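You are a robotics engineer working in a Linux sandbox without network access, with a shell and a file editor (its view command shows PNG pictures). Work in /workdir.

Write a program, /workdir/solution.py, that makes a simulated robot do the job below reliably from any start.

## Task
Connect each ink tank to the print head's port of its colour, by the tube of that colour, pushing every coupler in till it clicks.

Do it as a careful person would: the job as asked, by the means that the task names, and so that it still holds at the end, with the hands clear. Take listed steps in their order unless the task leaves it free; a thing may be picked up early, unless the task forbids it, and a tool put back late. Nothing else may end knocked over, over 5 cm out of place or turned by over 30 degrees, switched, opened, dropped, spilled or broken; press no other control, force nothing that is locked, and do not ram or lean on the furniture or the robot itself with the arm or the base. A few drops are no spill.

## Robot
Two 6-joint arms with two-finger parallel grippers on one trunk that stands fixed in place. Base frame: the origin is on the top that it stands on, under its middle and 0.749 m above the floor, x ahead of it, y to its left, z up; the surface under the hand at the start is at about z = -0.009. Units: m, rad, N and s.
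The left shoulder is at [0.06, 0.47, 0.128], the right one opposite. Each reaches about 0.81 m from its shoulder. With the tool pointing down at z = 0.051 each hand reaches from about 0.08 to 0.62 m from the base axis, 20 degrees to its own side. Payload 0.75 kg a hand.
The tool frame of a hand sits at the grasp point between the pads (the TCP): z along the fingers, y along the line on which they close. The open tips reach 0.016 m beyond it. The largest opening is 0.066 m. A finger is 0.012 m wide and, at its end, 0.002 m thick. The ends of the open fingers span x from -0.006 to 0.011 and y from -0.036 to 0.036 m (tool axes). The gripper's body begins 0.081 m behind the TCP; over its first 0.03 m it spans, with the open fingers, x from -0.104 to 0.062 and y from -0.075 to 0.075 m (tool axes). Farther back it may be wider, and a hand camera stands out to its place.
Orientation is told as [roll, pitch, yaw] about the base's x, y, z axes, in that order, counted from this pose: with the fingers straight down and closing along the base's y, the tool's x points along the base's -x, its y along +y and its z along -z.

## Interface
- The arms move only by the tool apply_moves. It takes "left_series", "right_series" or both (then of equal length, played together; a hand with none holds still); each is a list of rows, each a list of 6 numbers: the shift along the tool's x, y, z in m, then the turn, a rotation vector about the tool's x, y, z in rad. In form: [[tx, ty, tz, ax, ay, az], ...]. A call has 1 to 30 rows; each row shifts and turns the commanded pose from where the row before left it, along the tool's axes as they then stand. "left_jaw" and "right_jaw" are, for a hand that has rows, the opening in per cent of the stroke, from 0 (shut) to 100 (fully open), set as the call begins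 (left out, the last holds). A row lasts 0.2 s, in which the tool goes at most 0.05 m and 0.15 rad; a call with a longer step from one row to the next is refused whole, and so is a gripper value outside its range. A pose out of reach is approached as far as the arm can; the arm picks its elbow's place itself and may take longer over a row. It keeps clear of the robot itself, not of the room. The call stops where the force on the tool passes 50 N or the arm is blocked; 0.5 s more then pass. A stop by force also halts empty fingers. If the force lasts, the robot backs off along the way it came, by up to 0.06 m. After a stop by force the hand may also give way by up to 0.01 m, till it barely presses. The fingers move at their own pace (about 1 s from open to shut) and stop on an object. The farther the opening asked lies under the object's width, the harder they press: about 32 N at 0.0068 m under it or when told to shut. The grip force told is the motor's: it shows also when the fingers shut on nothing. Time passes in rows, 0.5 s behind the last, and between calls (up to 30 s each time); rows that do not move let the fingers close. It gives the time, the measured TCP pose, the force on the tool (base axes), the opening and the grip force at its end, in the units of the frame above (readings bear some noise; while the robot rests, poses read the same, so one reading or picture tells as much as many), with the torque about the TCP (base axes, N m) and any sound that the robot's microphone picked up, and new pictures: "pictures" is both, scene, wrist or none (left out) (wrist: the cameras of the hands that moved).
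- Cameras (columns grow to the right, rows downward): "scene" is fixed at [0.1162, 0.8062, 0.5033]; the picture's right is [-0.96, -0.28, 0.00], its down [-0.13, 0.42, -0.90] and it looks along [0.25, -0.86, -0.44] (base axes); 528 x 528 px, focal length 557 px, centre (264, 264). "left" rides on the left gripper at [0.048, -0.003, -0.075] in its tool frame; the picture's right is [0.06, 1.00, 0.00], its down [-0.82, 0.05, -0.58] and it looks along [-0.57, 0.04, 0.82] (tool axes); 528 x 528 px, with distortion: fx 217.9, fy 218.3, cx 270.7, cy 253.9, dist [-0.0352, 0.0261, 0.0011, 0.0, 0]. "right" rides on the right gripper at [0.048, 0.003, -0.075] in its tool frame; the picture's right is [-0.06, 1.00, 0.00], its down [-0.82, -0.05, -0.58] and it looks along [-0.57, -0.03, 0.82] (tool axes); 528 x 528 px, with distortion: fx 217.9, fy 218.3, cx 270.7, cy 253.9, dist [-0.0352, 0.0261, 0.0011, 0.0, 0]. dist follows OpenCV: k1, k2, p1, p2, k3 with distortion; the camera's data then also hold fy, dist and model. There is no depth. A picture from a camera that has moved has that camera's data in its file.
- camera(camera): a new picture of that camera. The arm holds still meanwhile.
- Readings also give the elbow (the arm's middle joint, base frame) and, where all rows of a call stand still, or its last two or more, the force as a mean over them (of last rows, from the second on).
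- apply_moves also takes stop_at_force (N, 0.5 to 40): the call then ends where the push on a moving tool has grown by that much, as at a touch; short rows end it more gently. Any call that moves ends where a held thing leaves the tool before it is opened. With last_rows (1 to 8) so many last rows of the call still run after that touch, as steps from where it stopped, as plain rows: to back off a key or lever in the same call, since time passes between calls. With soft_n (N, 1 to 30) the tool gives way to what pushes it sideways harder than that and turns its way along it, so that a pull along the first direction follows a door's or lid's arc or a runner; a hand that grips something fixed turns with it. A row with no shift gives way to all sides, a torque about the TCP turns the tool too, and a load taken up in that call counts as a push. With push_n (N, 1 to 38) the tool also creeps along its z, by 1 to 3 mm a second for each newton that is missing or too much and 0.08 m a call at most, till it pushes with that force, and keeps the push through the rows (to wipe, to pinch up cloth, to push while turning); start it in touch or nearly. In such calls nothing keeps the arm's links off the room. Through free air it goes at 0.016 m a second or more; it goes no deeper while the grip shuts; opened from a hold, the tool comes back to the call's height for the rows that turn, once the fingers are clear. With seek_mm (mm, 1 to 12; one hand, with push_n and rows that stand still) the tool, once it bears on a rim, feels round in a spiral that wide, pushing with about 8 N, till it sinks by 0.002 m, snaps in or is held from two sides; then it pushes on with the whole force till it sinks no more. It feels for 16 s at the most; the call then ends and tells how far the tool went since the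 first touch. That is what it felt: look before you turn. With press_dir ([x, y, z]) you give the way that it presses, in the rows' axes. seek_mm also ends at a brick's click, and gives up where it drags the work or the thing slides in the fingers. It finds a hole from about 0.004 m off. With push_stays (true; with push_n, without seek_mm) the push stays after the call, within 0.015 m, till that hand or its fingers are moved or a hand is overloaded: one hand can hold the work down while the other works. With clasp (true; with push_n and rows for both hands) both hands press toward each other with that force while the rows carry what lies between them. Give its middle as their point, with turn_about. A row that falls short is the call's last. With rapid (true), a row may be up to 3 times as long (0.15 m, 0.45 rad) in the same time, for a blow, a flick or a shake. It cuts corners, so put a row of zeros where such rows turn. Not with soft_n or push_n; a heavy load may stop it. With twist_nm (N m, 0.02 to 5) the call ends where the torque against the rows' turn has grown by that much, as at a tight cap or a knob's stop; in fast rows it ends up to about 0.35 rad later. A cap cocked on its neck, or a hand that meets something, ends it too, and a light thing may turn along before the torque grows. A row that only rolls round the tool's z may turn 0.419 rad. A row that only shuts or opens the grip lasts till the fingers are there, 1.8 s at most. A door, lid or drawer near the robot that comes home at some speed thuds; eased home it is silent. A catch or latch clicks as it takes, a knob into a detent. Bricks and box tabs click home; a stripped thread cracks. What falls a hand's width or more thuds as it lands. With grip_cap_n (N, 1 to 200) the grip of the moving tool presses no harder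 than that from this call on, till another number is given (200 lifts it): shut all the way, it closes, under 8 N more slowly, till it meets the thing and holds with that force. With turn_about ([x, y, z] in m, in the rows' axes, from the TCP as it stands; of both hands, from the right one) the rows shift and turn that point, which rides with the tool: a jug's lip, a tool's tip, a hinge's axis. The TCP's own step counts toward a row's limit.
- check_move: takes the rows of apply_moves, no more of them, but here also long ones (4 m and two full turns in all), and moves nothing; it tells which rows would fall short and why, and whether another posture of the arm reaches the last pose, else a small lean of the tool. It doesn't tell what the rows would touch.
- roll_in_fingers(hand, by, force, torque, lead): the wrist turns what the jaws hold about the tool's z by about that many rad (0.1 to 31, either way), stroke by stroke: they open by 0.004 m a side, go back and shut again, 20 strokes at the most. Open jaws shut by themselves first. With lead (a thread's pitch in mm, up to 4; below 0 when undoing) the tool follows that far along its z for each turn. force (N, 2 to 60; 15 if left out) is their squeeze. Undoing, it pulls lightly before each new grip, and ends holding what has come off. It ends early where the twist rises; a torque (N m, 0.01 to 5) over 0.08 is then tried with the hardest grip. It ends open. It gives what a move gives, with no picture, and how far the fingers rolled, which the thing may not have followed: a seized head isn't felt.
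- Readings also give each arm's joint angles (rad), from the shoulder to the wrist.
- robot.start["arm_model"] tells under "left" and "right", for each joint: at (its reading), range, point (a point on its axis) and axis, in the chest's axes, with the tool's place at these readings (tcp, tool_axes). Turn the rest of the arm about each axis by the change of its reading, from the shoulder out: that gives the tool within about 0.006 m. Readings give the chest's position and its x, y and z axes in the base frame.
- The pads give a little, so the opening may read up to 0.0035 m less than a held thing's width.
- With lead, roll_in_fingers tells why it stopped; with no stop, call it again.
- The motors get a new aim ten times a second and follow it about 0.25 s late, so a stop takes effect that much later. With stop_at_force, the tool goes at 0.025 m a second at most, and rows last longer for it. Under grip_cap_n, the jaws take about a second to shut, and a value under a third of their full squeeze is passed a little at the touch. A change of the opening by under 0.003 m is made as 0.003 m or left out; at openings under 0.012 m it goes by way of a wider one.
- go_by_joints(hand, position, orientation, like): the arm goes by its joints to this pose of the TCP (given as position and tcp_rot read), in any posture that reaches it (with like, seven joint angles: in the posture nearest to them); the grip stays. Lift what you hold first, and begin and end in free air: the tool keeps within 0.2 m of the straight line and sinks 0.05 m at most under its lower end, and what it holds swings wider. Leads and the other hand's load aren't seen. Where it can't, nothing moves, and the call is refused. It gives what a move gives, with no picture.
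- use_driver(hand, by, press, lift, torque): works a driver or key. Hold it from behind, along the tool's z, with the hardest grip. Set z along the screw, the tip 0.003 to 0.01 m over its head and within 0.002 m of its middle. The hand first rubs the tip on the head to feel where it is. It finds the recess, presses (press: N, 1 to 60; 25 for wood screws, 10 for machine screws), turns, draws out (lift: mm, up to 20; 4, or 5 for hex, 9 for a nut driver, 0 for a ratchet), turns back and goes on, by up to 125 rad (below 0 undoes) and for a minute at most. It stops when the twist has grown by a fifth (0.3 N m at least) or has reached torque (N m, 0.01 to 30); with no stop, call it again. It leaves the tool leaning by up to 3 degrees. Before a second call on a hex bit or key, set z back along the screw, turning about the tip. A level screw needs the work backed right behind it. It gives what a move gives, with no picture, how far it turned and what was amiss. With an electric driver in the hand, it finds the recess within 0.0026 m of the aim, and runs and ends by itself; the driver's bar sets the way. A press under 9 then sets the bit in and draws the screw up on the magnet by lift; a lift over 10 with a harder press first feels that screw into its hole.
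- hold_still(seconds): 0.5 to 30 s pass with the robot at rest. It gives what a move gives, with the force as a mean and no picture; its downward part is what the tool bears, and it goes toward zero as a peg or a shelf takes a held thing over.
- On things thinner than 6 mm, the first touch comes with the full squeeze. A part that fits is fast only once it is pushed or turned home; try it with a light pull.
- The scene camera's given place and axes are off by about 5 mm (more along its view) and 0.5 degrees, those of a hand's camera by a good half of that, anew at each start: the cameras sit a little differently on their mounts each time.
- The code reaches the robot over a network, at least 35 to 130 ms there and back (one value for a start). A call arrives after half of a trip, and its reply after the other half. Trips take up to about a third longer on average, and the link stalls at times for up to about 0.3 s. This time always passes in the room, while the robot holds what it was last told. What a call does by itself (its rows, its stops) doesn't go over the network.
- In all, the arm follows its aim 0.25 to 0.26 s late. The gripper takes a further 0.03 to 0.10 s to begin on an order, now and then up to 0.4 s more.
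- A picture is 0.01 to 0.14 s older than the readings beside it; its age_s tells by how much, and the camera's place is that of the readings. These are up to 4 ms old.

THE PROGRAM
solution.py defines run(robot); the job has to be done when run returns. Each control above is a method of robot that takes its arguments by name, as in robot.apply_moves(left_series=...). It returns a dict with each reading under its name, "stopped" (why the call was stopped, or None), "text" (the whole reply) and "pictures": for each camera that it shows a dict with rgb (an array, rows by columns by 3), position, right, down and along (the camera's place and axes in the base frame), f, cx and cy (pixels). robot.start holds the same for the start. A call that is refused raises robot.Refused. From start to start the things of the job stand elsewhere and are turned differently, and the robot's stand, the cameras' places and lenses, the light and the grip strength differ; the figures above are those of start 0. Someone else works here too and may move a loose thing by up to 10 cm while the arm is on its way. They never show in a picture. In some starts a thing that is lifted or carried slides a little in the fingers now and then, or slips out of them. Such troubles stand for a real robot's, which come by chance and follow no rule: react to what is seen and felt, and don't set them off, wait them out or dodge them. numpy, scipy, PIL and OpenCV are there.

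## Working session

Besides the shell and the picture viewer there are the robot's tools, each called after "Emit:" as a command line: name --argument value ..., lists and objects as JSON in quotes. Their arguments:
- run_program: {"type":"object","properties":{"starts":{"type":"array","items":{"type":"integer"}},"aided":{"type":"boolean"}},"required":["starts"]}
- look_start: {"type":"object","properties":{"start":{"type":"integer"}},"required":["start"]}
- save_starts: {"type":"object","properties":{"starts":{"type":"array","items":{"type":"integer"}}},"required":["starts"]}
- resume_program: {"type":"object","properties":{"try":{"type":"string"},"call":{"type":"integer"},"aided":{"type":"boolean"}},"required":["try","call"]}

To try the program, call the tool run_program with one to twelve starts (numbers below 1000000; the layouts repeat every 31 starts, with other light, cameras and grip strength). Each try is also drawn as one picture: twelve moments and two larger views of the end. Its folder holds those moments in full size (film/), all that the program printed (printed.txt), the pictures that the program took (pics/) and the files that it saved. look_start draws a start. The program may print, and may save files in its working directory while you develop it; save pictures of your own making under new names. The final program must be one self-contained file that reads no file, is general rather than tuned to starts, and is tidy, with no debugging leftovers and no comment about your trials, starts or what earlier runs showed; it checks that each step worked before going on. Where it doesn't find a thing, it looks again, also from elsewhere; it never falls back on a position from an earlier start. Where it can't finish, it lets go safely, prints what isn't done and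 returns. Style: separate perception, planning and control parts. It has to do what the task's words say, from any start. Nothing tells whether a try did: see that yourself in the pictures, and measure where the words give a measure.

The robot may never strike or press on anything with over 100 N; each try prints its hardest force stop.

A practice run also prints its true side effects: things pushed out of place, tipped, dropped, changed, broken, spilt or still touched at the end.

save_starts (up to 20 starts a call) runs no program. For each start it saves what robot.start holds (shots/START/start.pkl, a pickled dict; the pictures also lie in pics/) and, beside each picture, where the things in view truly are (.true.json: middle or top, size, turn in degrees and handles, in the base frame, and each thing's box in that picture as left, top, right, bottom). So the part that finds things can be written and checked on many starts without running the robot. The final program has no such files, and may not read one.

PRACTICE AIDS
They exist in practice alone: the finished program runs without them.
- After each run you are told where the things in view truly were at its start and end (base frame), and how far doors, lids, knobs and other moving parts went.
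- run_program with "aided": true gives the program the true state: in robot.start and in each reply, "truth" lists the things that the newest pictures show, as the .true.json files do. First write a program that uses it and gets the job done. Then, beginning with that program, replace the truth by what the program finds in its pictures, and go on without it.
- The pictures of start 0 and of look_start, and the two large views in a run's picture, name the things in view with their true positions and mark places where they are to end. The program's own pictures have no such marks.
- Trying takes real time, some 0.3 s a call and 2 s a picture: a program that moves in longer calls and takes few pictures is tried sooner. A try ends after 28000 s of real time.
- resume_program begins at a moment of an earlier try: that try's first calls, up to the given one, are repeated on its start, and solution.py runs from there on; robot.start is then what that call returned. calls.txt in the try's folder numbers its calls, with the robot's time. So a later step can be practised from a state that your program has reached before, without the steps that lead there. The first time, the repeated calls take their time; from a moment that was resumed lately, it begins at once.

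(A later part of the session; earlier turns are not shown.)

```bash
cd /workdir && cat src/60_job.py
```

```text
# ----------------------------------------------------------------------- job

# Poses as x, y, z, heading and tilt (degrees) for the left hand; mirrored for the right.
PARKING = (0.3, 0.47, 0.24, 0, 0)
PANEL_SEARCH = ((0.24, 0.21, 0.22, -7, 40), (0.25, 0.1, 0.24, -10, 34), (0.26, 0.32, 0.24, 5, 34),
                (0.24, 0.18, 0.22, 0, 48), (0.22, 0.25, 0.26, 0, 25))
TABLE_SEARCH = ((0.27, 0.14, 0.19, -80, 10), (0.27, 0.3, 0.19, -90, 5), (0.2, 0.25, 0.19, 0, -10),
                (0.24, 0.2, 0.19, 80, 0), (0.28, 0.36, 0.2, 110, 5), (0.31, 0.46, 0.21, 80, 15),
                (0.31, 0.32, 0.22, 0, 18))
# Views of a panel as angle (degrees), distance and place along it.
PANEL_VIEWS = ((0, 0.16, 0), (-35, 0.13, 0), (15, 0.1, 0), (0, 0.025, 0.05), (-10, 0.025, -0.05))
# Where the nose is aimed, across and up from the middle of the port, try by try.
AIMS = ((0, 0.001), (0, 0.0015), (0, -0.0015), (0.002, 0.001), (-0.002, 0.001))
SEATED = 0.004


def mirrored(side, x, y, z, heading, tilt):
    return pose([x, SIDES[side] * y, z], hand_rotation(SIDES[side] * heading * DEG, tilt * DEG))


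def mate(end):
    """The other end of the same tube."""
    return other_side(end[0]), end[1]


class Job:
    """Keeps track of the eight tube ends, each named by its side and ink."""

    def __init__(self, robot):
        self.robot = robot
        self.arms = {side: Arm(robot, side) for side in SIDES}
        self.survey = Survey([arm.model for arm in self.arms.values()])
        self.loose = {}
        self.stuck = set()
        self.unlatched = set()
        self.plugged = set()
        self.setbacks = Counter()
        self.failed_grips = []

    # What is known

    def open_ends(self):
        return [end for end in itertools.product(SIDES, INKS) if end not in self.plugged]

    def station(self, side):
        return max(self.survey.stations, key=lambda station: SIDES[side] * station.shape[1])

    def port(self, end):
        return self.station(end[0]).port(end[1])

    def hanging_line(self, end):
        return hanging_line(self.port(end), self.port(mate(end)))

    def neighbours(self, end):
        return [frame for other, frame in self.loose.items() if other != end]

    def planner(self, side, lying=()):
        room = Room(self.survey, [self.port(end) for end in self.plugged | self.unlatched], lying)
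        return Planner(self.arms[side].model, room, self.survey.table)

    def couplers_in(self, view, ink, doubt):
        room = self.planner("left").room
        farthest = 0.12 + max(station.shape[0] for station in self.survey.stations)

        def allowed(places):
            return (places[:, 0] > -0.04) & (places[:, 0] < farthest) & room.in_sight(view.camera[:3, 3], places)

        return find_couplers(view, ink, self.survey.rest_height, self.survey.scale, doubt, allowed)

    def note_couplers(self, views):
        """Updates where the loose ends lie; gives those that were seen."""
        middle = np.mean([self.station(side).shape[1] for side in SIDES])
        best = {}
        for view, ink in itertools.product(views, INKS):
            sides = [side for side in SIDES if (side, ink) not in self.plugged]
            for fit in self.couplers_in(view, ink, 0.002) if sides else ():
                end = max(sides, key=lambda side: SIDES[side] * (fit.frame[1, 3] - middle)), ink
                known = end in self.loose and np.linalg.norm(self.loose[end][:3, 3] - fit.frame[:3, 3]) < 0.03
                merit = fit.merit - np.linalg.norm(view.local(fit.frame[:3, 3]))
                if (known or fit.merit > 0.8 or end not in self.loose) and merit > best.get(end, (-1,))[0]:
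                    best[end] = merit, resting_pose(view, fit, self.survey.rest_height)
        self.loose.update({end: frame for end, (_, frame) in best.items()})
        log("    saw", " ".join("%s%s(%d,%d,%d,%d|%.2f)" % (e[0][0], e[1][0], *mm(f[:3, 3] - UP * self.survey.rest_height), dg(heading_of(f)), m) for e, (m, f) in sorted(best.items())))  # dev
        return set(best)

    # Moving about

    def go(self, side, goal, gap=None, held=None, **options):
        arm = self.arms[side]
        for _ in range(2):
            path = None if goal is None else self.planner(side).route(arm.joints, goal, max(arm.gap, gap or 0), held)
            if path is None:
                log("    no route", side, None if goal is None else mm(goal[:3, 3]))  # dev
                return False
            if arm.follow(path, gap, **options):
                return True
            if held is not None:
                break
        return False

    def look_from(self, side, goal):
        return self.arms[side].look() if self.go(side, goal, FULL_GAP) else None

    def park(self, side):
        goal = mirrored(side, *PARKING)
        if np.linalg.norm(self.arms[side].tool[:3, 3] - goal[:3, 3]) > 0.03:
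            self.go(side, goal)

    def make_way_for(self, side):
        self.park(other_side(side))

    # Looking

    def look_over_table(self, side, offset=(0, 0, 0)):
        self.make_way_for(side)
        views = [self.look_from(side, shifted(mirrored(side, *entry), offset)) for entry in TABLE_SEARCH]
        return [view for view in views if view]

    def look_at_panel(self, side):
        """Looks till both rows of ports are known, and then at this side's from all round."""
        self.make_way_for(side)
        sign, views = SIDES[side], []
        search, close = list(PANEL_SEARCH), list(PANEL_VIEWS)
        while close:
            if views and len(self.survey.stations) == 2:
                angle, distance, aside = close.pop(0)
                goal = self.planner(side).panel_vantage(self.station(side).frame, sign * angle * DEG, distance, sign * aside)
            elif search:
                goal = mirrored(side, *search.pop(0))
            else:
                return None
            view = self.look_from(side, goal)
            if view:
                views.append(view)
                self.survey.add_discs(view, find_discs(view))
                self.survey.solve()
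        return views

    def survey_table(self):
        """Finds the stations and the loose ends, and calibrates the arms on them; tells whether it could."""
        surveys = {}
        for side in 2 * list(SIDES):
            tag("panel")  # dev
            views = None if side in surveys else self.look_at_panel(side)
            tag("table")  # dev
            if views:
                surveys[side] = views + self.look_over_table(side)
        views = sum(surveys.values(), [])
        for doubt in (0.01, 0.003):
            if len(surveys) < 2 or len(self.survey.stations) < 2:
                return False
            self.survey.forget_sightings()
            for view in views:
                view.place()
                self.survey.add_discs(view, find_discs(view))
            for view, ink in itertools.product(views, INKS):
                for fit in self.couplers_in(view, ink, doubt):
                    if fit.support > 0.85 and fit.merit > 0.85:
                        self.survey.add_coupler(view, ink, fit.frame[:3, 3])
            self.survey.solve()
        for view in views:
            view.place()
        log_survey(self.survey)  # dev
        self.note_couplers(views)
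        return True

    def find_again(self, end):
        """Looks where an end last lay, and farther round if it is gone; gives the view."""
        side = end[0]
        for attempt in range(3):
            if end not in self.loose or attempt == 2:
                self.loose.pop(end, None)
                shift = 0.03 * (self.setbacks[end] % 3 - 1)
                if end not in self.note_couplers(self.look_over_table(side, (shift, shift, 0))):
                    return None
            goal = self.planner(side).table_vantage(self.loose[end][:3, 3], attempt + self.setbacks[end])
            view = self.look_from(side, goal)
            if view and end in self.note_couplers([view]):
                return view
        return None

    def inspect(self, first_side):
        """Looks at both panels and takes back every end that is not seated in its port."""
        gaps = {}
        tag("inspect")  # dev
        for side in (first_side, other_side(first_side)):
            self.make_way_for(side)
            for angle in (0, -20, 20):
                ends = [end for end in self.plugged if end[0] == side and gaps.get(end, np.inf) > SEATED]
                goal = self.planner(side).panel_vantage(self.station(side).frame, angle * DEG, 0.1)
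                view = self.look_from(side, goal) if ends else None
                for end in ends if view else ():
                    gap = seating_gap(view, end[1], self.port(end), self.survey.scale)
                    gaps[end] = min(gap, gaps.get(end, np.inf))
        popped = sum(arm.sounds.pop("pop", 0) for arm in self.arms.values())
        for rank, end in enumerate(sorted(gaps, key=gaps.get, reverse=True)):
            if gaps[end] > SEATED or rank < popped:
                self.plugged.remove(end)
                self.unlatched.add(end)

    # Working

    def in_the_way(self, end):
        """For the other tubes' loose ends, how much this end would hinder taking them once it is plugged."""
        line = self.hanging_line(end)
        return {other: overhang(line, frame[:3, 3]) for other, frame in self.loose.items() if other[1] != end[1]}

    def cost(self, end):
        """Ends go from the panels backward, first those that neither cover nor drag another."""
        def from_panel(which):
            return -carry(inverse(self.port(which)), self.loose[which][:3, 3])[0] if which in self.loose else 0.3

        if end in self.unlatched:
            return -1.0
        cost = 0.6 * sum(self.in_the_way(end).values()) + 0.1 * from_panel(end) + 0.1 * max(self.setbacks[end] - 1, 0)
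        if mate(end) not in self.plugged:
            cost += 0.05 + (from_panel(end) + from_panel(mate(end))) / 2
        if mate(end) in self.loose:
            cost += 0.5 * max(np.linalg.norm((self.port(end) - self.loose[mate(end)])[:3, 3]) - TUBE_REACH, 0)
        return cost

    def spots_for(self, end, frame, view, wanted):
        """Where to lay the part of an end that is now at `frame`: on `wanted` places that its tube reaches."""
        anchor = self.port(mate(end))[:3, 3]
        reach = max(np.linalg.norm(frame[:3, 3] - anchor), 0.38) if mate(end) in self.plugged | self.unlatched else np.inf

        def allowed(place):
            clear = all(np.linalg.norm(place - other[:3, 3]) > 0.05 for other in self.neighbours(end))
            return clear and np.linalg.norm(place - anchor) < reach and wanted(place)

        lines = [self.hanging_line((end[0], ink)) for ink in INKS if ink != end[1]]
        return self.planner(end[0]).handy_spots(frame, allowed, lambda points: view.clutter(points, end[1]), lines)

    def choose_grip(self, end, frame, grips):
        """The first grip that has not failed there before and that the arm can get to."""
        arm, planner = self.arms[end[0]], self.planner(end[0])
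        failed = [grip for grip, place in self.failed_grips if np.linalg.norm(place - frame[:3, 3]) < 0.015]
        for grip in itertools.islice((grip for grip in grips if grip not in failed), 60):
            path = planner.route(arm.joints, grip.tool(frame), grip.gap)
            if path is not None and arm.allows(path):
                log("    grip", dg(grip.tilt), dg(grip.lean), grip.backward, "clear", mm(planner.clearance(grip.tool(frame))))  # dev
                if abs(arm.gap - grip.gap) > 0.003:
                    arm.set_gap(grip.gap)
                return grip
        log("    no grip")  # dev
        return None

    def hover_over(self, end, spots, port):
        """Brings the hand over an end, ready to take it; gives the grip and the view from there, or None."""
        side = end[0]
        for _ in range(3):
            coupler, planner = self.loose[end], self.planner(side, self.neighbours(end))
            grip = self.choose_grip(end, coupler, planner.grips(coupler, spots, port, self.survey.scale))
            if grip is None:
                self.stuck.add(end)
                return None
            view = self.arms[side].look() if self.go(side, grip.tool(coupler, HOVER)) else None
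            if view is None or end not in self.note_couplers([view]):
                self.failed_grips.append((grip, coupler[:3, 3]))
                return None
            moved, planner = step_between(coupler, self.loose[end]), self.planner(side, self.neighbours(end))
            if np.linalg.norm(moved[:3]) < 0.02 and abs(moved[5]) < 0.4 and planner.can_take(grip, self.loose[end], -0.001):
                return grip, view
        return None

    def check_hold(self, end, held):
        """The held coupler's pose by a new picture, or None if it is not held well; and the view."""
        arm = self.arms[end[0]]
        view = arm.look()
        measured = measure_held(view, end[1], held, self.survey.scale) if arm.gap > 0.011 else None
        return (None if measured is None or is_covered(view, end[1], measured, self.survey.scale) else measured), view

    def set_down(self, side, held, spots, **options):
        """Lays a held coupler on a handy spot, or else where the hand is."""
        arm = self.arms[side]
        tag("down")  # dev
        if arm.gap < EMPTY_GAP:
            arm.set_gap(GRIP_GAP)
            return
        goal = self.planner(side).spot_for(arm.tool, held, spots)
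        log("    set down", None if goal is None else (mm((goal @ held)[:3, 3]), dg(heading_of(goal @ held))))  # dev
        if goal is None or not self.go(side, shifted(goal, UP * 0.02), held=held, **options):
            lowest = carry(arm.tool, hand_points(GRIP_GAP, held))[:, 2].min()
            goal = shifted(arm.tool, UP * (self.survey.table + 0.004 - lowest))
        arm.lay_down(goal)

    def let_go(self):
        """Frees both hands: on the spot at a panel, elsewhere by laying down what they hold."""
        for side, arm in self.arms.items():
            if arm.gap < GRIP_GAP - 0.003:
                if self.planner(side).clearance(arm.tool) > 0.03:
                    self.set_down(side, None, [])
                else:
                    arm.set_gap(GRIP_GAP)
                    arm.rise(HOVER)

    def plug(self, end, taken):
        """Carries a held coupler to its port and pushes it in; tells whether it was left there."""
        side, ink = end
        arm, planner, scale = self.arms[side], self.planner(side), self.survey.scale
        port = planner.port_roll(self.port(end), taken, scale)
        if port is None or not self.go(side, tool_at_port(port, taken, scale, -STANDOFF), held=taken):
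            return False
        correction = np.zeros(3)
        for aim in AIMS:
            held, view = self.check_hold(end, taken)
            port = None if held is None else planner.port_roll(self.port(end), held, scale)
            if port is None:
                return False
            disc = fit_disc(view, ink, port, self.station(side).shape[5], [2e-4, 0.003, 0.003, 1e-4, 1e-4, 1e-4],
                            (6, 3, 2), held)
            log("    disc", sd(step_between(self.port(end), disc.frame)), disc.seen, "%.2f %.2f" % (disc.support, disc.error), mm(correction))  # dev
            mouth = (disc.frame if disc.support > 0.7 and disc.seen >= 10 else port) @ pose(correction + [0, *aim])
            nose = nose_of(held, scale)
            arm.approach(mouth, nose)
            if arm.push(mouth, nose, most=36, deepest=NOSE_LENGTH - 0.001):
                self.plugged.add(end)
                arm.leave_port(mouth)
                return True
            depth = arm.nose_in(mouth, nose)[0]
            if depth > 0.004 and seating_gap(arm.look(), ink, port, scale, held=True) < 0.008:
                self.unlatched.add(end)
                arm.leave_port(mouth)
                return True
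            if depth < 0.002:
                # A nose that meets the panel early is farther from the camera than it seemed, so lower too.
                correction += np.clip(depth, -0.003, 0.002) * np.array([1, 0, -0.7])
            arm.draw_out(mouth, nose)
        return False

    def pusher(self, end):
        """The port's frame and the nose in the tool's axes, for a push on the back of a coupler."""
        for tilt in (22, 30, 14, 36):
            held = held_by_collar(tilt * DEG, self.survey.scale)
            port = self.planner(end[0]).port_roll(self.port(end), held, self.survey.scale)
            if port is not None:
                break
        return self.port(end) if port is None else port, nose_of(held, self.survey.scale)

    def latch(self, end):
        """Pushes home a coupler that sits loose in its port, with the fingers round its collar, where they cannot slide."""
        side, ink = end
        arm = self.arms[side]
        self.make_way_for(side)
        self.unlatched.remove(end)
        mouth, nose = self.pusher(end)
        tag("latch")  # dev
        if not self.go(side, mouth @ pose([0, 0, 0.03]) @ inverse(nose), GRIP_GAP + 0.006):
            return
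        if seating_gap(arm.look(), ink, self.port(end), self.survey.scale) > NOSE_LENGTH:
            return
        log("    behind", dg(step_between(self.port(end), mouth)[3]))  # dev
        for depth in (0.001, 0.0):
            arm.move_nose(mouth, nose, depth)
        arm.set_gap(COLLAR_GAP)
        arm.move_nose(mouth, nose, 0.006, free=False)
        clicked = arm.push(mouth, nose, most=40, deepest=NOSE_LENGTH + 0.003)
        (self.plugged if clicked else self.unlatched).add(end)
        arm.look()  # dev
        arm.leave_port(mouth)

    def work_on(self, end, port):
        """Takes an end to its port, if one is given and can be reached, or else to where it is easier to take."""
        side = end[0]
        arm, scale = self.arms[side], self.survey.scale
        self.make_way_for(side)
        tag("find")  # dev
        view = self.find_again(end)
        if view is None:
            self.stuck.add(end)
            return
        found = self.loose[end]
        spots = self.spots_for(end, found, view, lambda place: np.linalg.norm(place - found[:3, 3]) > 0.03)
        tag("hover")  # dev
        ready = self.hover_over(end, spots, port)
        if ready is None:
            return
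        tag("take")  # dev
        (grip, view), coupler = ready, self.loose[end]
        beside = {ink for ink in INKS if ink != end[1] and is_beside(view, ink, coupler)}
        if any(ink in beside for _, ink in self.plugged):
            log("    crowded")  # dev
            arm.part_tubes(grip, coupler)
        taken = arm.take(grip, coupler, 2 * scale * BODY_HALF[1], tube_beside=bool(beside))
        if taken is None:
            self.failed_grips.append((grip, coupler[:3, 3]))
            return
        held, _ = self.check_hold(end, taken)
        tag("plug")  # dev
        if held is not None: log("    depth", mm(held[:3, 3]))  # dev
        firm = held is not None and (held[2, 3] < FINGER_REACH or self.setbacks[end] > 2)
        if firm and port is not None and grip.can_plug and self.planner(side).can_plug(arm.tool, held, port, scale) and self.plug(end, taken):
            del self.loose[end]
            return
        self.set_down(side, taken if held is None else held, spots)
        self.loose[end] = level_pose([*arm.tool[:2, 3], self.survey.rest_height], heading_of(arm.tool @ taken))
        if crowded:
            # A tube that was dragged along clings to the pad till it is slack again.
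            self.go(side, grip.tool(coupler, HOVER))

    def tube_pieces(self, end, views):
        """Places at which an end's tube can be taken, facing the end, the handiest first."""
        side, ink = end
        room = self.planner(side).room
        tip = self.loose[end][:3, 3] if end in self.loose else np.array([0.25, SIDES[side], 0])
        pieces = find_tube(views, ink, self.survey.table + TUBE_WIDTH / 2,
                           lambda view, places: room.in_sight(view.camera[:3, 3], places))
        log("    tug", len(pieces))  # dev
        chosen = []
        for piece in sorted(pieces, key=lambda piece: abs(np.linalg.norm(piece[:3, 3] - tip) - 0.06)):
            if all(np.linalg.norm((piece - other)[:2, 3]) > 0.015 for other in chosen):
                averted = np.dot(piece[:3, 0], tip - piece[:3, 3]) < 0
                chosen.append(level_pose([*piece[:2, 3], self.survey.rest_height - 0.001], heading_of(piece) + np.pi * averted))
        return chosen[:20]

    def tug(self, end):
        """Moves an end that cannot be found or taken, by drawing its tube back."""
        side, ink = end
        arm, planner = self.arms[side], self.planner(side, self.neighbours(end))
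        self.stuck.remove(end)
        tag("tug")  # dev
        views = self.look_over_table(side)
        if end not in self.loose and end in self.note_couplers(views):
            return
        for piece in self.tube_pieces(end, views):
            view = min(views, key=lambda view: np.linalg.norm(view.project(piece[:3, 3]) - view.centre * [1, 0.5]))
            ahead = carry(piece, [0.06, 0, 0])
            spots = self.spots_for(end, piece, view, lambda place: np.linalg.norm(place - ahead) > 0.13)
            grip = self.choose_grip(end, piece, planner.tube_grips(piece, spots))
            if grip is None or not self.go(side, grip.tool(piece, HOVER)):
                continue
            view = arm.look()
            log("    piece", mm(piece[:3, 3]), dg(heading_of(piece)), [is_beside(view, other, piece) for other in INKS])  # dev
            if any(is_beside(view, other, piece) for other in INKS if other != ink):
                continue
            self.failed_grips.append((grip, piece[:3, 3]))
            held = arm.take_tube(grip, piece)
            if held is not None:
                self.set_down(side, held, spots, stop_at_force=20)
                self.loose.pop(end, None)
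                return

    def step(self, end):
        """Does whatever brings an end nearer to being connected."""
        blockers = [other for other, share in self.in_the_way(end).items() if share > 0.5 and self.setbacks[other] < 4]
        if end in self.unlatched:
            self.latch(end)
        elif end in self.stuck:
            self.tug(end)
        elif blockers:
            end = blockers[0]
            log("    aside", end)  # dev
            self.work_on(end, None)
        else:
            self.work_on(end, self.port(end))
        if end not in self.plugged:
            self.setbacks[end] += 1
            if self.setbacks[end] % 4 == 0 and end not in self.unlatched:
                self.stuck.add(end)

    def connect(self):
        if not self.survey_table():
            return
        for _ in range(60):
            ends = [end for end in self.open_ends() if self.setbacks[end] < 12]
            if not ends:
                return
            end = min(ends, key=self.cost)
            log("==", end, "t %.0f" % max(a.reply["t"] for a in self.arms.values()), "views", _NV["left"], _NV["right"])  # dev
            try:
                self.step(end)
            except self.robot.Refused:
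                log("    refused")  # dev
                self.setbacks[end] += 1
                self.let_go()
            if not self.open_ends() or any(arm.sounds["pop"] for arm in self.arms.values()):
                self.inspect(end[0])

    def finish(self):
        """Tells what is left undone, lets go and takes the hands away."""
        for side, ink in self.open_ends():
            print(f"Not done: the {ink} tube is not connected to the {'tank' if side == 'left' else 'print head'}.")
        self.let_go()
        for side in SIDES:
            self.park(side)


def run(robot):
    job = Job(robot)
    try:
        job.connect()
    finally:
        dump(robot, stations=[(s.order, s.shape) for s in job.survey.stations], general=job.survey.general, plugged=job.plugged)  # dev
        job.finish()
```

```bash
cd /workdir && cat src/00_head.py src/50_control.py; cat dev/devlib.py; cat dev/p.py
```

```text
"""Connects every ink tank to the print head's port of the same colour.

The arms first calibrate themselves on what their hand cameras see. Then each
coupler is picked up, measured in the fingers, steered to its port by sight and
pushed in till it clicks.

Parts: geometry, perception, calibration, planning, control, and the job itself.
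Lengths are in m, angles in rad, forces in N, and poses are 4 x 4 matrices.
"""
import itertools
from collections import Counter
from dataclasses import dataclass

import cv2
import numpy as np
from scipy.optimize import least_squares
from scipy.spatial.transform import Rotation

INKS = ("cyan", "magenta", "yellow", "black")
SIDES = {"left": 1.0, "right": -1.0}
DEG = np.pi / 180
UP = np.array([0.0, 0.0, 1.0])
FULL_GAP = 0.066
PAD_GIVE = 0.0003

# Shapes at nominal size. A coupler's frame lies in the middle of its body with x
# along the nose; a port's frame lies in its mouth with x pointing inward.
BODY_HALF = np.array([0.0137, 0.0077, 0.0077])
BODY_ROUNDING = 0.002
NOSE_LENGTH = 0.014
NOSE_RADIUS = 0.0027
COLLAR_LENGTH = 0.008
COLLAR_RADIUS = 0.005
DISC_RADIUS = 0.0168
TUBE_WIDTH = 0.006
TUBE_REACH = 0.48


# ------------------------------------------------------------------- control

STIFFNESS = np.array([86.0, 180.0, 230.0, 21.0, 76.0, 20.0])
EMPTY_GAP = 0.0015


class Arm:
    """Moves one arm along true poses and keeps its latest readings.

    The joints are soft and stick, so the aim that the motors are given has to
    run ahead of where they are, by `lead`, which is at most the friction band.
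    """

    def __init__(self, robot, side):
        self.robot, self.side = robot, side
        self.model = ArmModel(robot.start, side)
        self.lead = np.zeros(6)
        self.sounds = Counter()
        self._take(robot.start)

    def _take(self, reply):
        self.reply = reply
        self.joints = self.model.joints_in(reply)
        self.gap = reply[self.side + "_finger_gap"]
        self.force = np.array(reply[self.side + "_wrist_force"])
        heard = " ".join(line for line in reply["text"].splitlines() if line.startswith("heard"))
        self.sounds.update(sound for sound in ("snap", "pop") if sound in heard)

    @property
    def tool(self):
        return self.model.true_tool(self.joints)

    @property
    def friction_band(self):
        """How far each joint trails its aim; the shoulder's share grows with its load."""
        lever = np.linalg.norm((carry(self.tool, [0, 0, -0.15]) - self.model.points[1])[:2])
        return np.array([0.002, 0.004 + 0.028 * lever, 0.008, 0.003, 0.002, 0.001])

    def _forget_strain(self):
        self.lead = np.clip(self.lead, -self.friction_band, self.friction_band)

    def look(self):
        picture = self.robot.camera(camera=self.side)["pictures"][self.side]
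        record_view(self, picture)  # dev
        return View(self.model, picture, self.joints, self.gap)

    def _rows(self, aims):
        frames = self.model.read_tool(np.vstack([self.joints + self.lead, aims]))
        return np.array([step_between(a, b) for a, b in zip(frames, frames[1:])])

    def _within_row_limits(self, aims):
        rows = self._rows(aims)
        counts = 1 + np.maximum(np.linalg.norm(rows[:, :3], axis=1) // 0.048, np.linalg.norm(rows[:, 3:], axis=1) // 0.145)
        return np.vstack([np.linspace(before, aim, int(count) + 1)[1:]
                          for before, aim, count in zip([self.joints + self.lead, *aims], aims, counts)])

    def allows(self, path):
        """Asks the robot whether it could follow a path, and fold a little more, without meeting itself."""
        picks = np.linspace(0, len(path) - 1, min(len(path), 29)).round().astype(int)
        aims = np.vstack([np.array(path)[picks], path[-1] + [0, 0.025, 0.02, 0, 0, 0]])
        reply = self.robot.check_move(**{self.side + "_series": self._rows(aims).tolist()})
        return "short by" not in reply["text"]

    def play(self, aims, gap=None, **options):
        """Gives the motors one aim for each row; tells whether all were played."""
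        if gap is not None:
            options[self.side + "_jaw"] = float(np.clip(100 * gap / FULL_GAP, 0, 100))
        aims = self._within_row_limits(aims)
        for first in range(0, len(aims), 30):
            part = aims[first:first + 30]
            self.before = self.joints + self.lead; self.part = part  # dev
            self._take(self.robot.apply_moves(**{self.side + "_series": self._rows(part).tolist()}, **options))
            self.lead = part[-1] - self.joints
            record_move(self)  # dev
            if self.reply["stopped"] or "out of reach" in self.reply["text"]:
                self.lead = np.zeros(6)
                return False
        return True

    def follow(self, path, gap=None, free=True, **options):
        """Follows joint angles, leading each joint by its friction.

        In `free` air any miss is put down to drift of the aim, so the next move makes up for it.
        """
        aims, reached, lead, band = [], self.joints, self.lead, self.friction_band
        for joints in path:
            moves = np.abs(joints - reached) > 0.001
            lead = np.where(moves, band * np.sign(joints - reached), lead)
            reached = np.where(moves, joints, reached)
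            aims.append(reached + lead)
        done = self.play(np.array(aims + aims[-1:]), gap, **options)
        if done and free:
            self.lead = lead * self.friction_band / band
        return done

    def travel(self, goal, pace=0.02, free=True):
        """Goes to a true pose in a straight line."""
        path = tool_line(self.model, self.joints, goal, pace)
        return path is not None and self.follow(path, free=free)

    def settle(self, goal, pace, tolerance):
        """Goes to a true pose and corrects what is left over."""
        for _ in range(3):
            self.travel(goal, pace)
            if np.linalg.norm(self.tool[:3, 3] - goal[:3, 3]) < tolerance:
                return True
        return False

    def set_gap(self, gap):
        self.play([self.joints + self.lead], gap)
        self._forget_strain()

    def rise(self, height):
        """Draws the fingers up in their own plane."""
        sideways = self.tool[:3, 1]
        self.travel(shifted(self.tool, height * unit(UP - sideways * sideways[2])), 0.012)

    def lower_to(self, goal):
        """Goes down to a pose and eases off if it bears on something; gives how far it fell short."""
        for _ in range(2):
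            self._forget_strain()
            self.travel(goal, 0.006, free=False)
            log("    down", sd(step_between(goal, self.tool)), self.force)  # dev
            if self.tool[2, 3] - goal[2, 3] < 0.003 or self.force[2] > 5:
                break
        shortfall = self.tool[2, 3] - goal[2, 3]
        if self.force[2] > 12:
            self.travel(shifted(self.tool, 0.001 * UP), free=False)
            log("    eased", sd(step_between(goal, self.tool)), self.force)  # dev
        return shortfall

    def part_tubes(self, grip, coupler):
        """Comes down over a coupler with shut fingers, which push hanging tubes aside as they open."""
        self.set_gap(0.0)
        self.travel(grip.tool(coupler, LOW_HOVER), 0.008)
        self.set_gap(grip.gap)

    def take(self, grip, coupler, width, tube_beside):
        """Picks up a lying coupler from above it; gives its pose in the tool's axes, or None.

        Jaws that stay too wide hold the coupler by its edges, or have caught a
        tube beside it too; then they take it again above that tube.
        """
        self.settle(grip.tool(coupler, LOW_HOVER), 0.01, 0.0015)
        held = None
        for rise in (0.0, TUBE_WIDTH):
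            if self.lower_to(grip.tool(coupler, rise)) + rise > 0.01:
                break
            if abs(grip.lean) > 20 * DEG:
                # The upper finger of a leaning hand gets down far enough only once the jaws have narrowed.
                self.set_gap(1.35 * width)
                self.lower_to(grip.tool(coupler, rise - (grip.gap - width) / 2 * abs(np.tan(grip.lean))))
            self.set_gap(0.0)
            log("    gap", mm(self.gap - width), self.reply[self.side + "_gripper_force"])  # dev
            if width - 0.0015 < self.gap < width * (1.28 if tube_beside and not rise else 1.42):
                held = grip.held(self.tool, coupler)
                break
            too_wide = self.gap > width
            self.set_gap(grip.gap + 0.004)
            if not too_wide:
                break
        self.rise(HOVER)
        return held

    def take_tube(self, grip, piece):
        """Picks up a tube that lies on the table or hangs over it; gives its pose in the tool's axes, or None."""
        held = None
        self.settle(grip.tool(piece, LOW_HOVER), 0.01, 0.003)
        for rise in (0.0, 0.012, 0.024):
            self.lower_to(grip.tool(piece, rise))
            self.set_gap(0.0)
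            log("    gap", mm(self.gap), self.reply[self.side + "_gripper_force"])  # dev
            if EMPTY_GAP < self.gap < TUBE_WIDTH:
                held = grip.held(grip.tool(piece), piece)
                break
            self.set_gap(grip.gap)
        self.rise(HOVER)
        return held

    def lay_down(self, goal):
        self.travel(goal, 0.008, free=False)
        self.set_gap(GRIP_GAP + 0.004)
        self.rise(HOVER)

    def nose_in(self, mouth, nose):
        """Where a held nose's tip is, in a port's axes."""
        return carry(inverse(mouth), (self.tool @ nose)[:3, 3])

    def move_nose(self, mouth, nose, depth, free=True):
        return self.travel(mouth @ pose([depth, 0, 0]) @ inverse(nose), 0.004 if free else 0.0025, free)

    def press(self, mouth, nose, ahead, forces):
        """Aims a held nose a little `ahead` along a port's axis and adds a force to each row.

        The arm is far softer sideways than along its reach, so a plain push would
        go askew. Each joint is wound up by just what the force asks of it instead.
        """
        aim = mouth @ pose(self.nose_in(mouth, nose) + [ahead, 0, 0])
        joints = self.model.joints_for(aim @ inverse(nose), self.joints)
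        if joints is None:
            return False
        tool, jacobian = self.model.jacobian(joints + self.model.errors[:6])
        axis = mouth[:3, 0]
        advance = np.linalg.solve(jacobian, np.r_[np.sign(ahead) * axis, 0, 0, 0])
        winding = np.r_[axis, np.cross(tool[:3, :3] @ nose[:3, 3], axis)] @ jacobian / STIFFNESS
        done = self.play(joints + self.friction_band * np.clip(advance / 0.3, -1, 1) + np.outer(forces, winding))
        log("    press", forces[-1], sd(step_between(mouth, self.tool @ nose)), np.round(-self.force @ mouth[:3, :3]), self.sounds["snap"])  # dev
        return done

    def approach(self, mouth, nose):
        """Brings a held nose up to a port in stages, each of which corrects the last."""
        for depth in (-0.014, -0.009, -0.006, 0.001):
            if depth > 0: log("    near", mm(self.nose_in(mouth, nose)))  # dev
            self.move_nose(mouth, nose, depth, free=depth < 0)
        log("    touch", mm(self.nose_in(mouth, nose)))  # dev

    def push(self, mouth, nose, most, deepest):
        """Pushes harder step by step, up to the `most` force, and then eases off; tells whether it clicked.

        It gives up where the nose stands on the panel, or the fingers slide aside or past the `deepest` place.
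        """
        clicks = self.sounds["snap"]
        entered = min(self.nose_in(mouth, nose)[0] + 0.002, 0.0025)
        force = 7
        pressing = self.press(mouth, nose, 0.002, [1, 2, 4, 6, force, force])
        while pressing and self.sounds["snap"] == clicks and max(1.5 * force, np.linalg.norm(self.force)) < most:
            depth, *aside = self.nose_in(mouth, nose)
            if not entered < depth < deepest or np.linalg.norm(aside) > 0.28 * deepest:
                break
            force += 2
            pressing = self.press(mouth, nose, 0.0015, [force - 1, force, force])
        self.press(mouth, nose, 0.0, np.linspace(force, 0, 2 + force // 2)[1:] if pressing else [0])
        return self.sounds["snap"] > clicks

    def draw_out(self, mouth, nose):
        for force in range(1, 12):
            if self.nose_in(mouth, nose)[0] < 0.003:
                break
            self.press(mouth, nose, -0.002, [-force, -force])
        self.move_nose(mouth, nose, -STANDOFF)

    def leave_port(self, mouth):
        self.set_gap(GRIP_GAP + 0.002)
        self.travel(shifted(self.tool, mouth[:3, :3] @ [-0.006, 0, 0.03]), 0.006)
import pickle as _pk, time as _time, os as _os
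np.set_printoptions(precision=1, suppress=True, linewidth=200)
DRAW = []
def log(*a):
    with open('log.txt', 'a') as f: print(*a, file=f)
def mm(x): return np.round(np.asarray(x) * 1000, 1)
def dg(x): return np.round(np.asarray(x) / DEG, 1)
def sd(s): return f'{mm(s[:3])} {dg(s[3:])}'
REC = []
TAG = ['']
_NV = {'left': 0, 'right': 0}
def tag(t): TAG[0] = t
def _truth(reply): return [t for t in reply.get('truth', []) if 'coupler' in t['name'] or 'tube' in t['name']]
def record_view(arm, picture):
    _NV[arm.side] += 1
    DRAW.clear()
    REC.append(dict(kind='view', tag=TAG[0], side=arm.side, n=_NV[arm.side], pic={k: v for k, v in picture.items() if k != 'rgb'}, joints=arm.joints, gap=arm.gap, errors=arm.model.errors.copy(), truth=_truth(arm.reply), t=arm.reply['t']))
def record_move(arm):
    import re
    r = arm.reply
    extra = [l for l in r['text'].split('\n') if not re.match(r'(t:|left_|right_|chest|(left|right) joints allow)', l)]
    show = [l for l in extra if not re.search('stops so far|heard: snap|sank and bears|went since', l)]
    if show: log('   !', r['t'], arm.side, TAG[0], show)
    REC.append(dict(kind='move', tag=TAG[0], side=arm.side, joints=arm.joints, aim=arm.joints+arm.lead, before=arm.before, part=arm.part[-4:], rows=len(arm.part), moment=np.array(r[arm.side+'_moment']), gap=arm.gap, force=arm.force, truth=_truth(r), t=r['t'], extra=extra))
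def dump(robot, **more):
    st = {k: v for k, v in robot.start.items() if k != 'pictures'}
    st['pictures'] = {c: {k: v for k, v in p.items() if k != 'rgb'} for c, p in robot.start['pictures'].items()}
    _pk.dump(dict(start=st, rec=REC, **more), open('log.pkl', 'wb'))
def log_survey(S):
    m = S._misses()
    log('survey', len(S.stations), len(S.marks), len(m), 'med %.2f' % np.median(np.linalg.norm(m, axis=1)), 'out', (np.linalg.norm(m, axis=1) > 5).sum(), 'table', mm(S.table), 'scale %.3f' % S.scale)
    for st in S.stations: log('   st', mm(st.shape[:3] - [0, 0, S.table]), dg(st.shape[3]), mm(st.shape[4]), st.shape[5].round(3))
HOLES = []
import sys,glob,re,numpy as np
np.set_printoptions(precision=1,suppress=True,linewidth=200)
OK=[];BAD=[]
for d in sorted(sum((glob.glob('/workdir/runs/%s_*'%a) for a in sys.argv[1:]),[])):
    cl={'l':0,'r':0}
    for i,b in enumerate(open(d+'/log.txt').read().split('\n== ')[1:],1):
        for part in re.split(r'\n    (?=touch|behind)',b)[1:]:
            P=[(float(f),np.array(p.split(),float),np.array(F.split(),float),int(c)) for f,p,F,c in re.findall(r'press (\S+) \[(.*?)\] \[.*?\] \[(.*?)\] (\d+)',part)]
            if not P:continue
            ok=P[-1][3]>cl[b[2]];cl[b[2]]=P[-1][3];P=[p for p in P if p[0]>0]
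            if part.startswith('touch'):
                t=np.array(re.match(r'touch \[(.*?)\]',part)[1].split(),float)
                (OK if ok else BAD).append((d.split('/')[-1],i,t,P,re.findall(r'gap \S+ (\S+)',b)[-1]))
q=[0,5,25,50,75,95,99,100]
print(len(OK),len(BAD))
print('depth at snap',np.percentile([o[3][-1][1][0] for o in OK],q))
print('depth before',np.percentile([o[3][-2][1][0] for o in OK if len(o[3])>1],q))
print('aside before',np.percentile([np.linalg.norm(o[3][-2][1][1:]) for o in OK if len(o[3])>1],q))
print('force',np.percentile([o[3][-1][0] for o in OK],q),np.percentile([np.linalg.norm(o[3][-1][2]) for o in OK],q))
print('touch ok',np.percentile([o[2] for o in OK],[5,25,50,75,95],axis=0).T)
miss=[o for o in BAD if o[3][-1][1][0]<4]
print('touch miss',' '.join(str(o[2]) for o in miss))
for o in BAD:
    if o[3][-1][1][0]>=4:print(o[0],o[1],o[4],' '.join('%d:%.1f/%.1f/%d'%(p[0],p[1][0],p[1][2],np.linalg.norm(p[2])) for p in o[3]))
```

```bash
cd /workdir && cat src/40_planning.py
```

```text
# ------------------------------------------------------------------ planning

PAD = np.array([0.004, 0.0, 0.009])
FINGER_EDGE = np.array([-0.004, 0.0, 0.012])
FINGER_REACH = 0.016
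GRIP_GAP = 0.024
COLLAR_GAP = 0.007
HOVER = 0.04
LOW_HOVER = 0.018
CARRY_HEIGHT = 0.09
STANDOFF = 0.022


def box_edges(low, high, spacing=0.012):
    corners = [np.array(corner) for corner in itertools.product(*zip(low, high))]
    return np.vstack([np.linspace(a, b, 2 + int(np.linalg.norm(a - b) / spacing))
                      for a, b in itertools.combinations(corners, 2) if np.count_nonzero(a != b) == 1])


HAND_BODY = np.vstack([
    box_edges([-0.021, -0.076, -0.100], [0.021, 0.076, -0.075]),   # rail
    box_edges([0.020, -0.011, -0.093], [0.062, 0.011, -0.075]),    # camera
    box_edges([-0.112, -0.027, -0.138], [-0.065, 0.027, -0.098]),  # bracket
    box_edges([-0.040, -0.040, -0.220], [0.040, 0.040, -0.130])])  # wrist


def hand_points(gap, held=None):
    """Points on the hand's edges, and on a held coupler, in the tool's axes."""
    points = [HAND_BODY]
    for sign, (tip, root) in itertools.product((-1, 1), ((-0.002, -0.029), (0.009, 0.029))):
        knee = np.array([root, sign * (gap / 2 + 0.027), -0.045])
        points += [np.linspace([tip, sign * (gap / 2 + 0.002), FINGER_REACH], knee, 12), knee - np.outer([0.01, 0.02], UP)]
    if held is not None:
        points.append(carry(held, box_edges(-BODY_HALF, BODY_HALF)))
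        points.append(carry(held, [[BODY_HALF[0] + NOSE_LENGTH, 0, 0]]))
    return np.vstack(points)


class Room:
    """What stands on the table, as boxes: the robot's own feet, the stations, plugged and lying couplers."""

    def __init__(self, survey, plugged, lying):
        boxes = [(np.eye(4), [-0.05, -0.048, -0.02], [0.048, 0.048, 0.055]),
                 (np.eye(4), [-0.03, -0.03, 0.0], [0.03, 0.03, 1.0])]
        for sign in SIDES.values():
            foot = pose([0.06, 0.47 * sign, 0])
            boxes += [(foot, [-0.062, -0.062, -0.02], [0.062, 0.062, 0.085]),
                      (foot, [-0.05, -0.05, 0.0], [0.05, 0.05, 0.17])]
        for station in survey.stations:
            half, scale = 2 * station.shape[4], survey.scale
            boxes += [(station.frame, [0, -half - 0.007, -0.06], [0.11, half + 0.007, 0.031 * scale]),
                      (station.frame, [0.02, -half, 0], [0.09, half, 0.125 * scale])]
        boxes += [(port, [-0.04, -0.009, -0.009], [0, 0.009, 0.009]) for port in plugged]
        boxes += [(frame, BODY_ROUNDING - BODY_HALF - 0.01 * UP, BODY_HALF - BODY_ROUNDING) for frame in lying]
        self.boxes = [(inverse(frame), np.array(low), np.array(high)) for frame, low, high in boxes]

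    def clearances(self, points):
        """Each point's distance from the nearest box; below zero inside."""
        distances = []
        for into, low, high in self.boxes:
            local = carry(into, points)
            beyond = np.maximum(low - local, local - high)
            distances.append(np.linalg.norm(np.maximum(beyond, 0), axis=-1) + np.minimum(beyond.max(axis=-1), 0))
        return np.min(distances, axis=0)

    def in_sight(self, eye, points):
        """Whether no box stands between the eye and each point."""
        free = np.ones(len(points), bool)
        for into, low, high in self.boxes:
            start = carry(into, eye)
            crossings = (np.array([low, high])[:, None] - start) / (carry(into, points) - start + 1e-12)
            enters, leaves = crossings.min(axis=0).max(axis=1), crossings.max(axis=0).min(axis=1)
            free &= np.maximum(enters, 0) > np.minimum(leaves, 1)
        return free


@dataclass(frozen=True)
class Grip:
    """A way to take a lying coupler: `along` its body, and from behind or `backward`."""
    tilt: float
    lean: float
    backward: bool
    along: float

    @property
    def can_plug(self):
        """Whether the fingers stay off the panel with the coupler pushed home."""
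        return not self.backward and 7 * DEG < self.tilt < 33 * DEG and self.along < 0

    @property
    def gap(self):
        return GRIP_GAP + 0.008 * abs(np.sin(self.lean))

    def tool(self, coupler, rise=0.0):
        """The tool's pose with the fingertips just off the table, or `rise` farther back."""
        heading = heading_of(coupler) + np.pi * self.backward
        rotation = hand_rotation(heading, self.tilt, self.lean)
        tool = pose(carry(coupler, [self.along, 0, 0]) - rotation @ PAD, rotation)
        away = -hand_rotation(heading, 0.0, self.lean)[:, 2]
        too_low = coupler[2, 3] - 0.007 - carry(tool, hand_points(self.gap))[:, 2].min()
        return shifted(tool, away * (too_low / away[2] + rise))

    def held(self, tool, coupler):
        """The coupler in the tool's axes once the jaws have squared it up."""
        place = carry(inverse(tool), coupler[:3, 3]) * [1, 0, 1]
        return pose(place, hand_rotation(np.pi * self.backward, self.tilt).T)


def all_grips():
    """Every grip, the handiest first."""
    grips = [Grip(tilt * DEG, lean * DEG, backward, -0.002 - 0.0004 * (20 - tilt) * (0 < tilt < 20 and not backward))
             for tilt, lean, backward in itertools.product(
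                 (20, 26, 32, 40, 14, 8, 0, -12, -24), (0, -10, 10, -18, 18, -26, 26, -33, 33), (False, True))]
    return sorted(grips, key=lambda grip: (abs(grip.tilt - 20 * DEG) if grip.can_plug else 0.7 + abs(grip.tilt) / 2)
                  + 1.3 * abs(grip.lean))


def outward_heading(side, frame):
    """A coupler's heading, unwrapped around the way in which its end of the tube runs."""
    along_tube = SIDES[side] * np.pi / 2
    return along_tube + wrapped(heading_of(frame) - along_tube)


def hanging_line(port, far_port):
    """Seen from above, the half of a connected tube that is nearer to a port."""
    knots = np.vstack([carry(port, [[0, 0, 0], [-0.17, 0, 0]]), carry(far_port, [[-0.17, 0, 0], [0, 0, 0]])])
    share = np.linspace(0, 0.5, 26)[:, None]
    return ([1, 3, 3, 1] * share ** np.arange(4) * (1 - share) ** np.arange(4)[::-1]) @ knots[:, :2]


def overhang(line, places):
    """How much a hanging tube is in the way of taking things: 1 by its port, less farther out."""
    by_port = np.linalg.norm(line - line[0], axis=1) < 0.05
    radius = np.where(by_port, 0.08, 0.045)
    distances = np.linalg.norm(np.asarray(places)[..., None, :2] - line, axis=-1)
    return np.max(np.where(by_port, 1.0, 0.45) * ramp(distances / radius, 1.0, 0.4), axis=-1)


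def joint_line(start, goal):
    count = int(np.ceil(np.abs((goal - start) * [2.0, 1.8, 1.4, 1, 1, 1]).max() / 0.09))
    return list(np.linspace(start, goal, max(count, 1) + 1)[1:])


def tool_line(model, joints, goal, pace=0.02):
    """Joint angles, row by row, along a straight line to a true pose; None if out of reach."""
    path, start = [], model.true_tool(joints)
    step = step_between(start, goal)
    count = int(np.ceil(max(np.linalg.norm(step[:3]) / pace, np.linalg.norm(step[3:]) / 0.08, 1)))
    for share in np.arange(1, count + 1) / count:
        joints = model.joints_for(nudged(start, share * step), joints)
        if joints is None:
            return None
        path.append(joints)
    return path


class Planner:
    """Finds postures, grips and routes for one arm."""

    def __init__(self, model, room, table):
        self.model, self.room, self.table = model, room, table
        self.shoulder = model.points[1]
        self.spin = np.sign(model.axes[:, 2]) * [1, 0, 0, 0, 0, 1]

    def posture(self, tool, reach=0.592):
        """Joint angles for a true pose, well inside the arm's limits, or None."""
        wrist = carry(tool, [0, 0, -0.2]) - self.shoulder
        if np.linalg.norm(wrist) > reach or np.linalg.norm(wrist[:2]) < 0.11:
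            return None
        waist = np.arctan2(wrist[1], wrist[0])
        roll = wrapped(np.arctan2(-tool[0, 1], tool[1, 1]) - waist)
        joints = self.model.joints_for(tool, self.spin * [waist, 0, 0, 0, 0, roll] + [0, 0.1, 1.5, 0, 1.3, 0])
        if joints is None:
            return None
        joints = wrapped(joints)
        low, high = self.model.limits.T
        inside = np.all((joints > low + 0.1) & (joints < high - 0.1))
        return joints if inside and joints[2] > 0.42 and joints[4] > 0.3 else None

    def clearance(self, tool, gap=GRIP_GAP, held=None):
        return self.room.clearances(carry(tool, hand_points(gap, held))).min()

    def route(self, start, goal, gap, held=None):
        """Joint angles that lead up, across and down to a true pose, or None."""
        end, here = self.posture(goal), self.model.true_tool(start)
        if end is None:
            return None
        points = hand_points(gap, held)
        needed = min(0.012, self.clearance(here, gap, held) - 0.001, self.clearance(goal, gap, held) - 0.001)
        best, best_clearance = None, needed - 0.008
        for height, *backs in itertools.product((CARRY_HEIGHT, 0.14, 0.22), (0.0, 0.05, 0.1), (0.0, 0.06)):
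            vias = [self.posture(shifted(frame, [-back, 0, max(self.table + height - frame[2, 3], 0)]), 0.6)
                    for frame, back in zip((here, goal), backs)]
            vias = [own if via is None else via for via, own in zip(vias, (start, end))]
            across = joint_line(*vias)
            heights = self.model.true_tool(np.array(across))[:, 2, 3]
            if heights.min() < min(self.table + 0.07, heights[0] - 0.01, heights[-1] - 0.01):
                continue
            path = joint_line(start, vias[0]) + across + joint_line(vias[1], end)
            tools = self.model.true_tool(np.array(path))
            swept = points @ tools[:, :3, :3].transpose(0, 2, 1) + tools[:, None, :3, 3]
            clearance = self.room.clearances(swept).min()
            if clearance > needed:
                return path
            if clearance > best_clearance:
                best, best_clearance = path, clearance
        return best

    def vantage(self, target, choices):
        """The first of (heading, tilt, distance) from which the hand can look at a place."""
        for heading, tilt, distance in choices:
            rotation = hand_rotation(heading, tilt)
            tool = pose(target - rotation @ [0.1 * distance + 0.005, 0, distance], rotation)
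            open_view = self.room.in_sight(carry(tool, self.model.mount[:3, 3]), target[None])[0]
            roomy = np.linalg.norm((carry(tool, [0, 0, -0.2]) - self.shoulder)[:2]) > 0.16
            if open_view and roomy and self.clearance(tool, FULL_GAP) > 0.03 and self.posture(tool) is not None:
                return tool
        return None

    def table_vantage(self, place, attempt=0):
        outward = np.arctan2(*(place - self.shoulder)[1::-1])
        turns = np.roll([0, 50, -50, 100, -100, 150, -150], -attempt) * DEG
        return self.vantage(place, [(outward + angle, tilt * DEG, distance) for distance, angle, tilt in
                                    itertools.product((0.15, 0.22), turns, (5, 20, -12, 35))])

    def panel_vantage(self, frame, angle, distance, aside=0.0):
        tilts = (48, 38, 28) if distance > 0.05 else (24, 34, 44)
        return self.vantage(carry(frame, [-0.05, aside, 0.01]),
                            [(heading_of(frame) + angle * share, tilt * DEG, distance * farther)
                             for share, farther, tilt in itertools.product((1, 0.5, 0, -0.5), (1, 1.4), tilts)])

    def port_roll(self, port, held, scale):
        """The port's frame, rolled about its axis as little as the arm needs, or None."""
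        for reach, angle in itertools.product((0.57, 0.585, 0.597), sorted(range(-32, 33, 4), key=abs)):
            rolled = port @ pose(rotation=turn([angle * DEG, 0, 0]))
            near, home = (tool_at_port(rolled, held, scale, depth) for depth in (-STANDOFF, NOSE_LENGTH * scale))
            if self.clearance(home, 0.016) > -0.001 and all(self.posture(t, reach) is not None for t in (near, home)):
                return rolled
        return None

    def turns_freely(self, tool, coupler, goal_tool, goal):
        """Whether the wrist can take a coupler to its goal without looping the tube."""
        start, end = self.posture(tool, 0.6), self.posture(goal_tool)
        if start is None or end is None:
            return False
        turned = outward_heading(self.model.side, goal) - outward_heading(self.model.side, coupler)
        return abs((end - start) @ self.spin - turned) < np.pi

    def can_plug(self, tool, held, port, scale):
        rolled = self.port_roll(port, held, scale)
        return rolled is not None and self.turns_freely(tool, tool @ held, tool_at_port(rolled, held, scale, 0.0), port)

    def can_take(self, grip, coupler, margin):
        tools = [grip.tool(coupler, rise) for rise in (0.0, HOVER / 2, HOVER)]
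        if min(self.clearance(tool, grip.gap) for tool in tools) < margin:
            return False
        low, high = self.posture(tools[0]), self.posture(tools[2])
        return low is not None and high is not None and np.abs(high - low).max() < 1

    def handy_spots(self, coupler, allowed, clutter, lines):
        """Poses on the open table where a coupler is easy to take, the nearest and barest first."""
        sign = SIDES[self.model.side]
        steps = np.arange(-8, 9) * 0.025
        places = coupler[:3, 3] + [[x, y, 0] for x in steps for y in steps]
        places[:, 2] = self.table + BODY_HALF[2]
        radius = np.linalg.norm((places - self.shoulder)[:, :2], axis=1)
        good = (radius > 0.23) & (radius < 0.47) & (places[:, 0] > 0.1) & (self.room.clearances(places) > 0.1)
        good &= (places[:, 0] < 0.42) & (sign * places[:, 1] < 0.48) & (np.linalg.norm(places, axis=1) > 0.2)
        spots = []
        for place, heading in itertools.product(filter(allowed, places[good]), sign * np.radians([40, 60, 80])):
            if abs(heading - np.arctan2(*(place - self.shoulder)[1::-1])) < 135 * DEG:
                spots.append(level_pose(place, heading))
        if not spots:
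            return []
        patch = [[x, y, -0.004] for x in np.arange(-0.03, 0.031, 0.005) for y in np.arange(-0.02, 0.021, 0.005)]
        covered = clutter(np.array([carry(spot, patch) for spot in spots]))
        costs = [np.linalg.norm(spot[:3, 3] - coupler[:3, 3]) + 0.05 * abs(heading_of(spot) - sign * np.pi / 2)
                 + 0.2 * max(overhang(line, spot[:3, 3]) for line in lines) for spot in spots]
        return [spots[index] for index in np.argsort(costs + 0.1 * covered.max(axis=1) + 0.5 * covered.mean(axis=1))[:40]]

    def spot_for(self, tool, held, spots):
        """The tool's pose for laying a held coupler on the first spot that suits, or None."""
        for spot in spots:
            goal = spot @ inverse(held)
            lowest = carry(goal, hand_points(GRIP_GAP))[:, 2].min()
            goal = shifted(goal, UP * max(self.table + 0.001 - lowest, 0))
            if self.clearance(goal) > 0.01 and self.turns_freely(tool, tool @ held, goal, spot):
                return goal
        return None

    def grips(self, coupler, spots, port, scale):
        """Grips that take a coupler to its port, if one is given, or else to a handier spot; the best first."""
        offered = set()
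        # Each round asks for a clearance and, on the way to the port, for room to let the coupler sag in the fingers.
        rounds = (0.005, 6 * DEG), (0.005, 0.0), (0.005, None), (0.0, 0.0), (0.0, None)
        for (margin, sag), grip in itertools.product(rounds, all_grips()):
            direct = sag is not None
            if grip in offered or (direct and (port is None or not grip.can_plug)):
                continue
            if not self.can_take(grip, coupler, margin):
                continue
            tool = grip.tool(coupler)
            held = grip.held(tool, coupler)
            if direct:
                fits = all(self.can_plug(tool, held @ pose(rotation=turn([0, -pitch, 0])), port, scale) for pitch in {0.0, sag})
            else:
                fits = self.spot_for(tool, held, spots) is not None
            if fits:
                offered.add(grip)
                yield grip

    def tube_grips(self, piece, spots):
        """Grips that take a piece of tube to one of the spots."""
        for lean, backward, tilt in itertools.product((0, -12, 12), (False, True), (0, 12, -12, 24)):
            grip = Grip(tilt * DEG, lean * DEG, backward, 0.0)
            tool = grip.tool(piece)
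            if self.can_take(grip, piece, 0.005) and self.spot_for(tool, grip.held(tool, piece), spots) is not None:
                yield grip


def held_by_collar(tilt, scale):
    """A coupler in the tool's axes when the fingers' front edges bear on the back of its body."""
    return pose(FINGER_EDGE, hand_rotation(0.0, tilt).T) @ pose([scale * BODY_HALF[0], 0, 0])


def nose_of(held, scale):
    return held @ pose([scale * (BODY_HALF[0] + NOSE_LENGTH), 0, 0])


def tool_at_port(port, held, scale, depth):
    """The tool's pose that puts a held coupler's nose so deep into a port."""
    return port @ pose([depth, 0, 0]) @ inverse(nose_of(held, scale))
```

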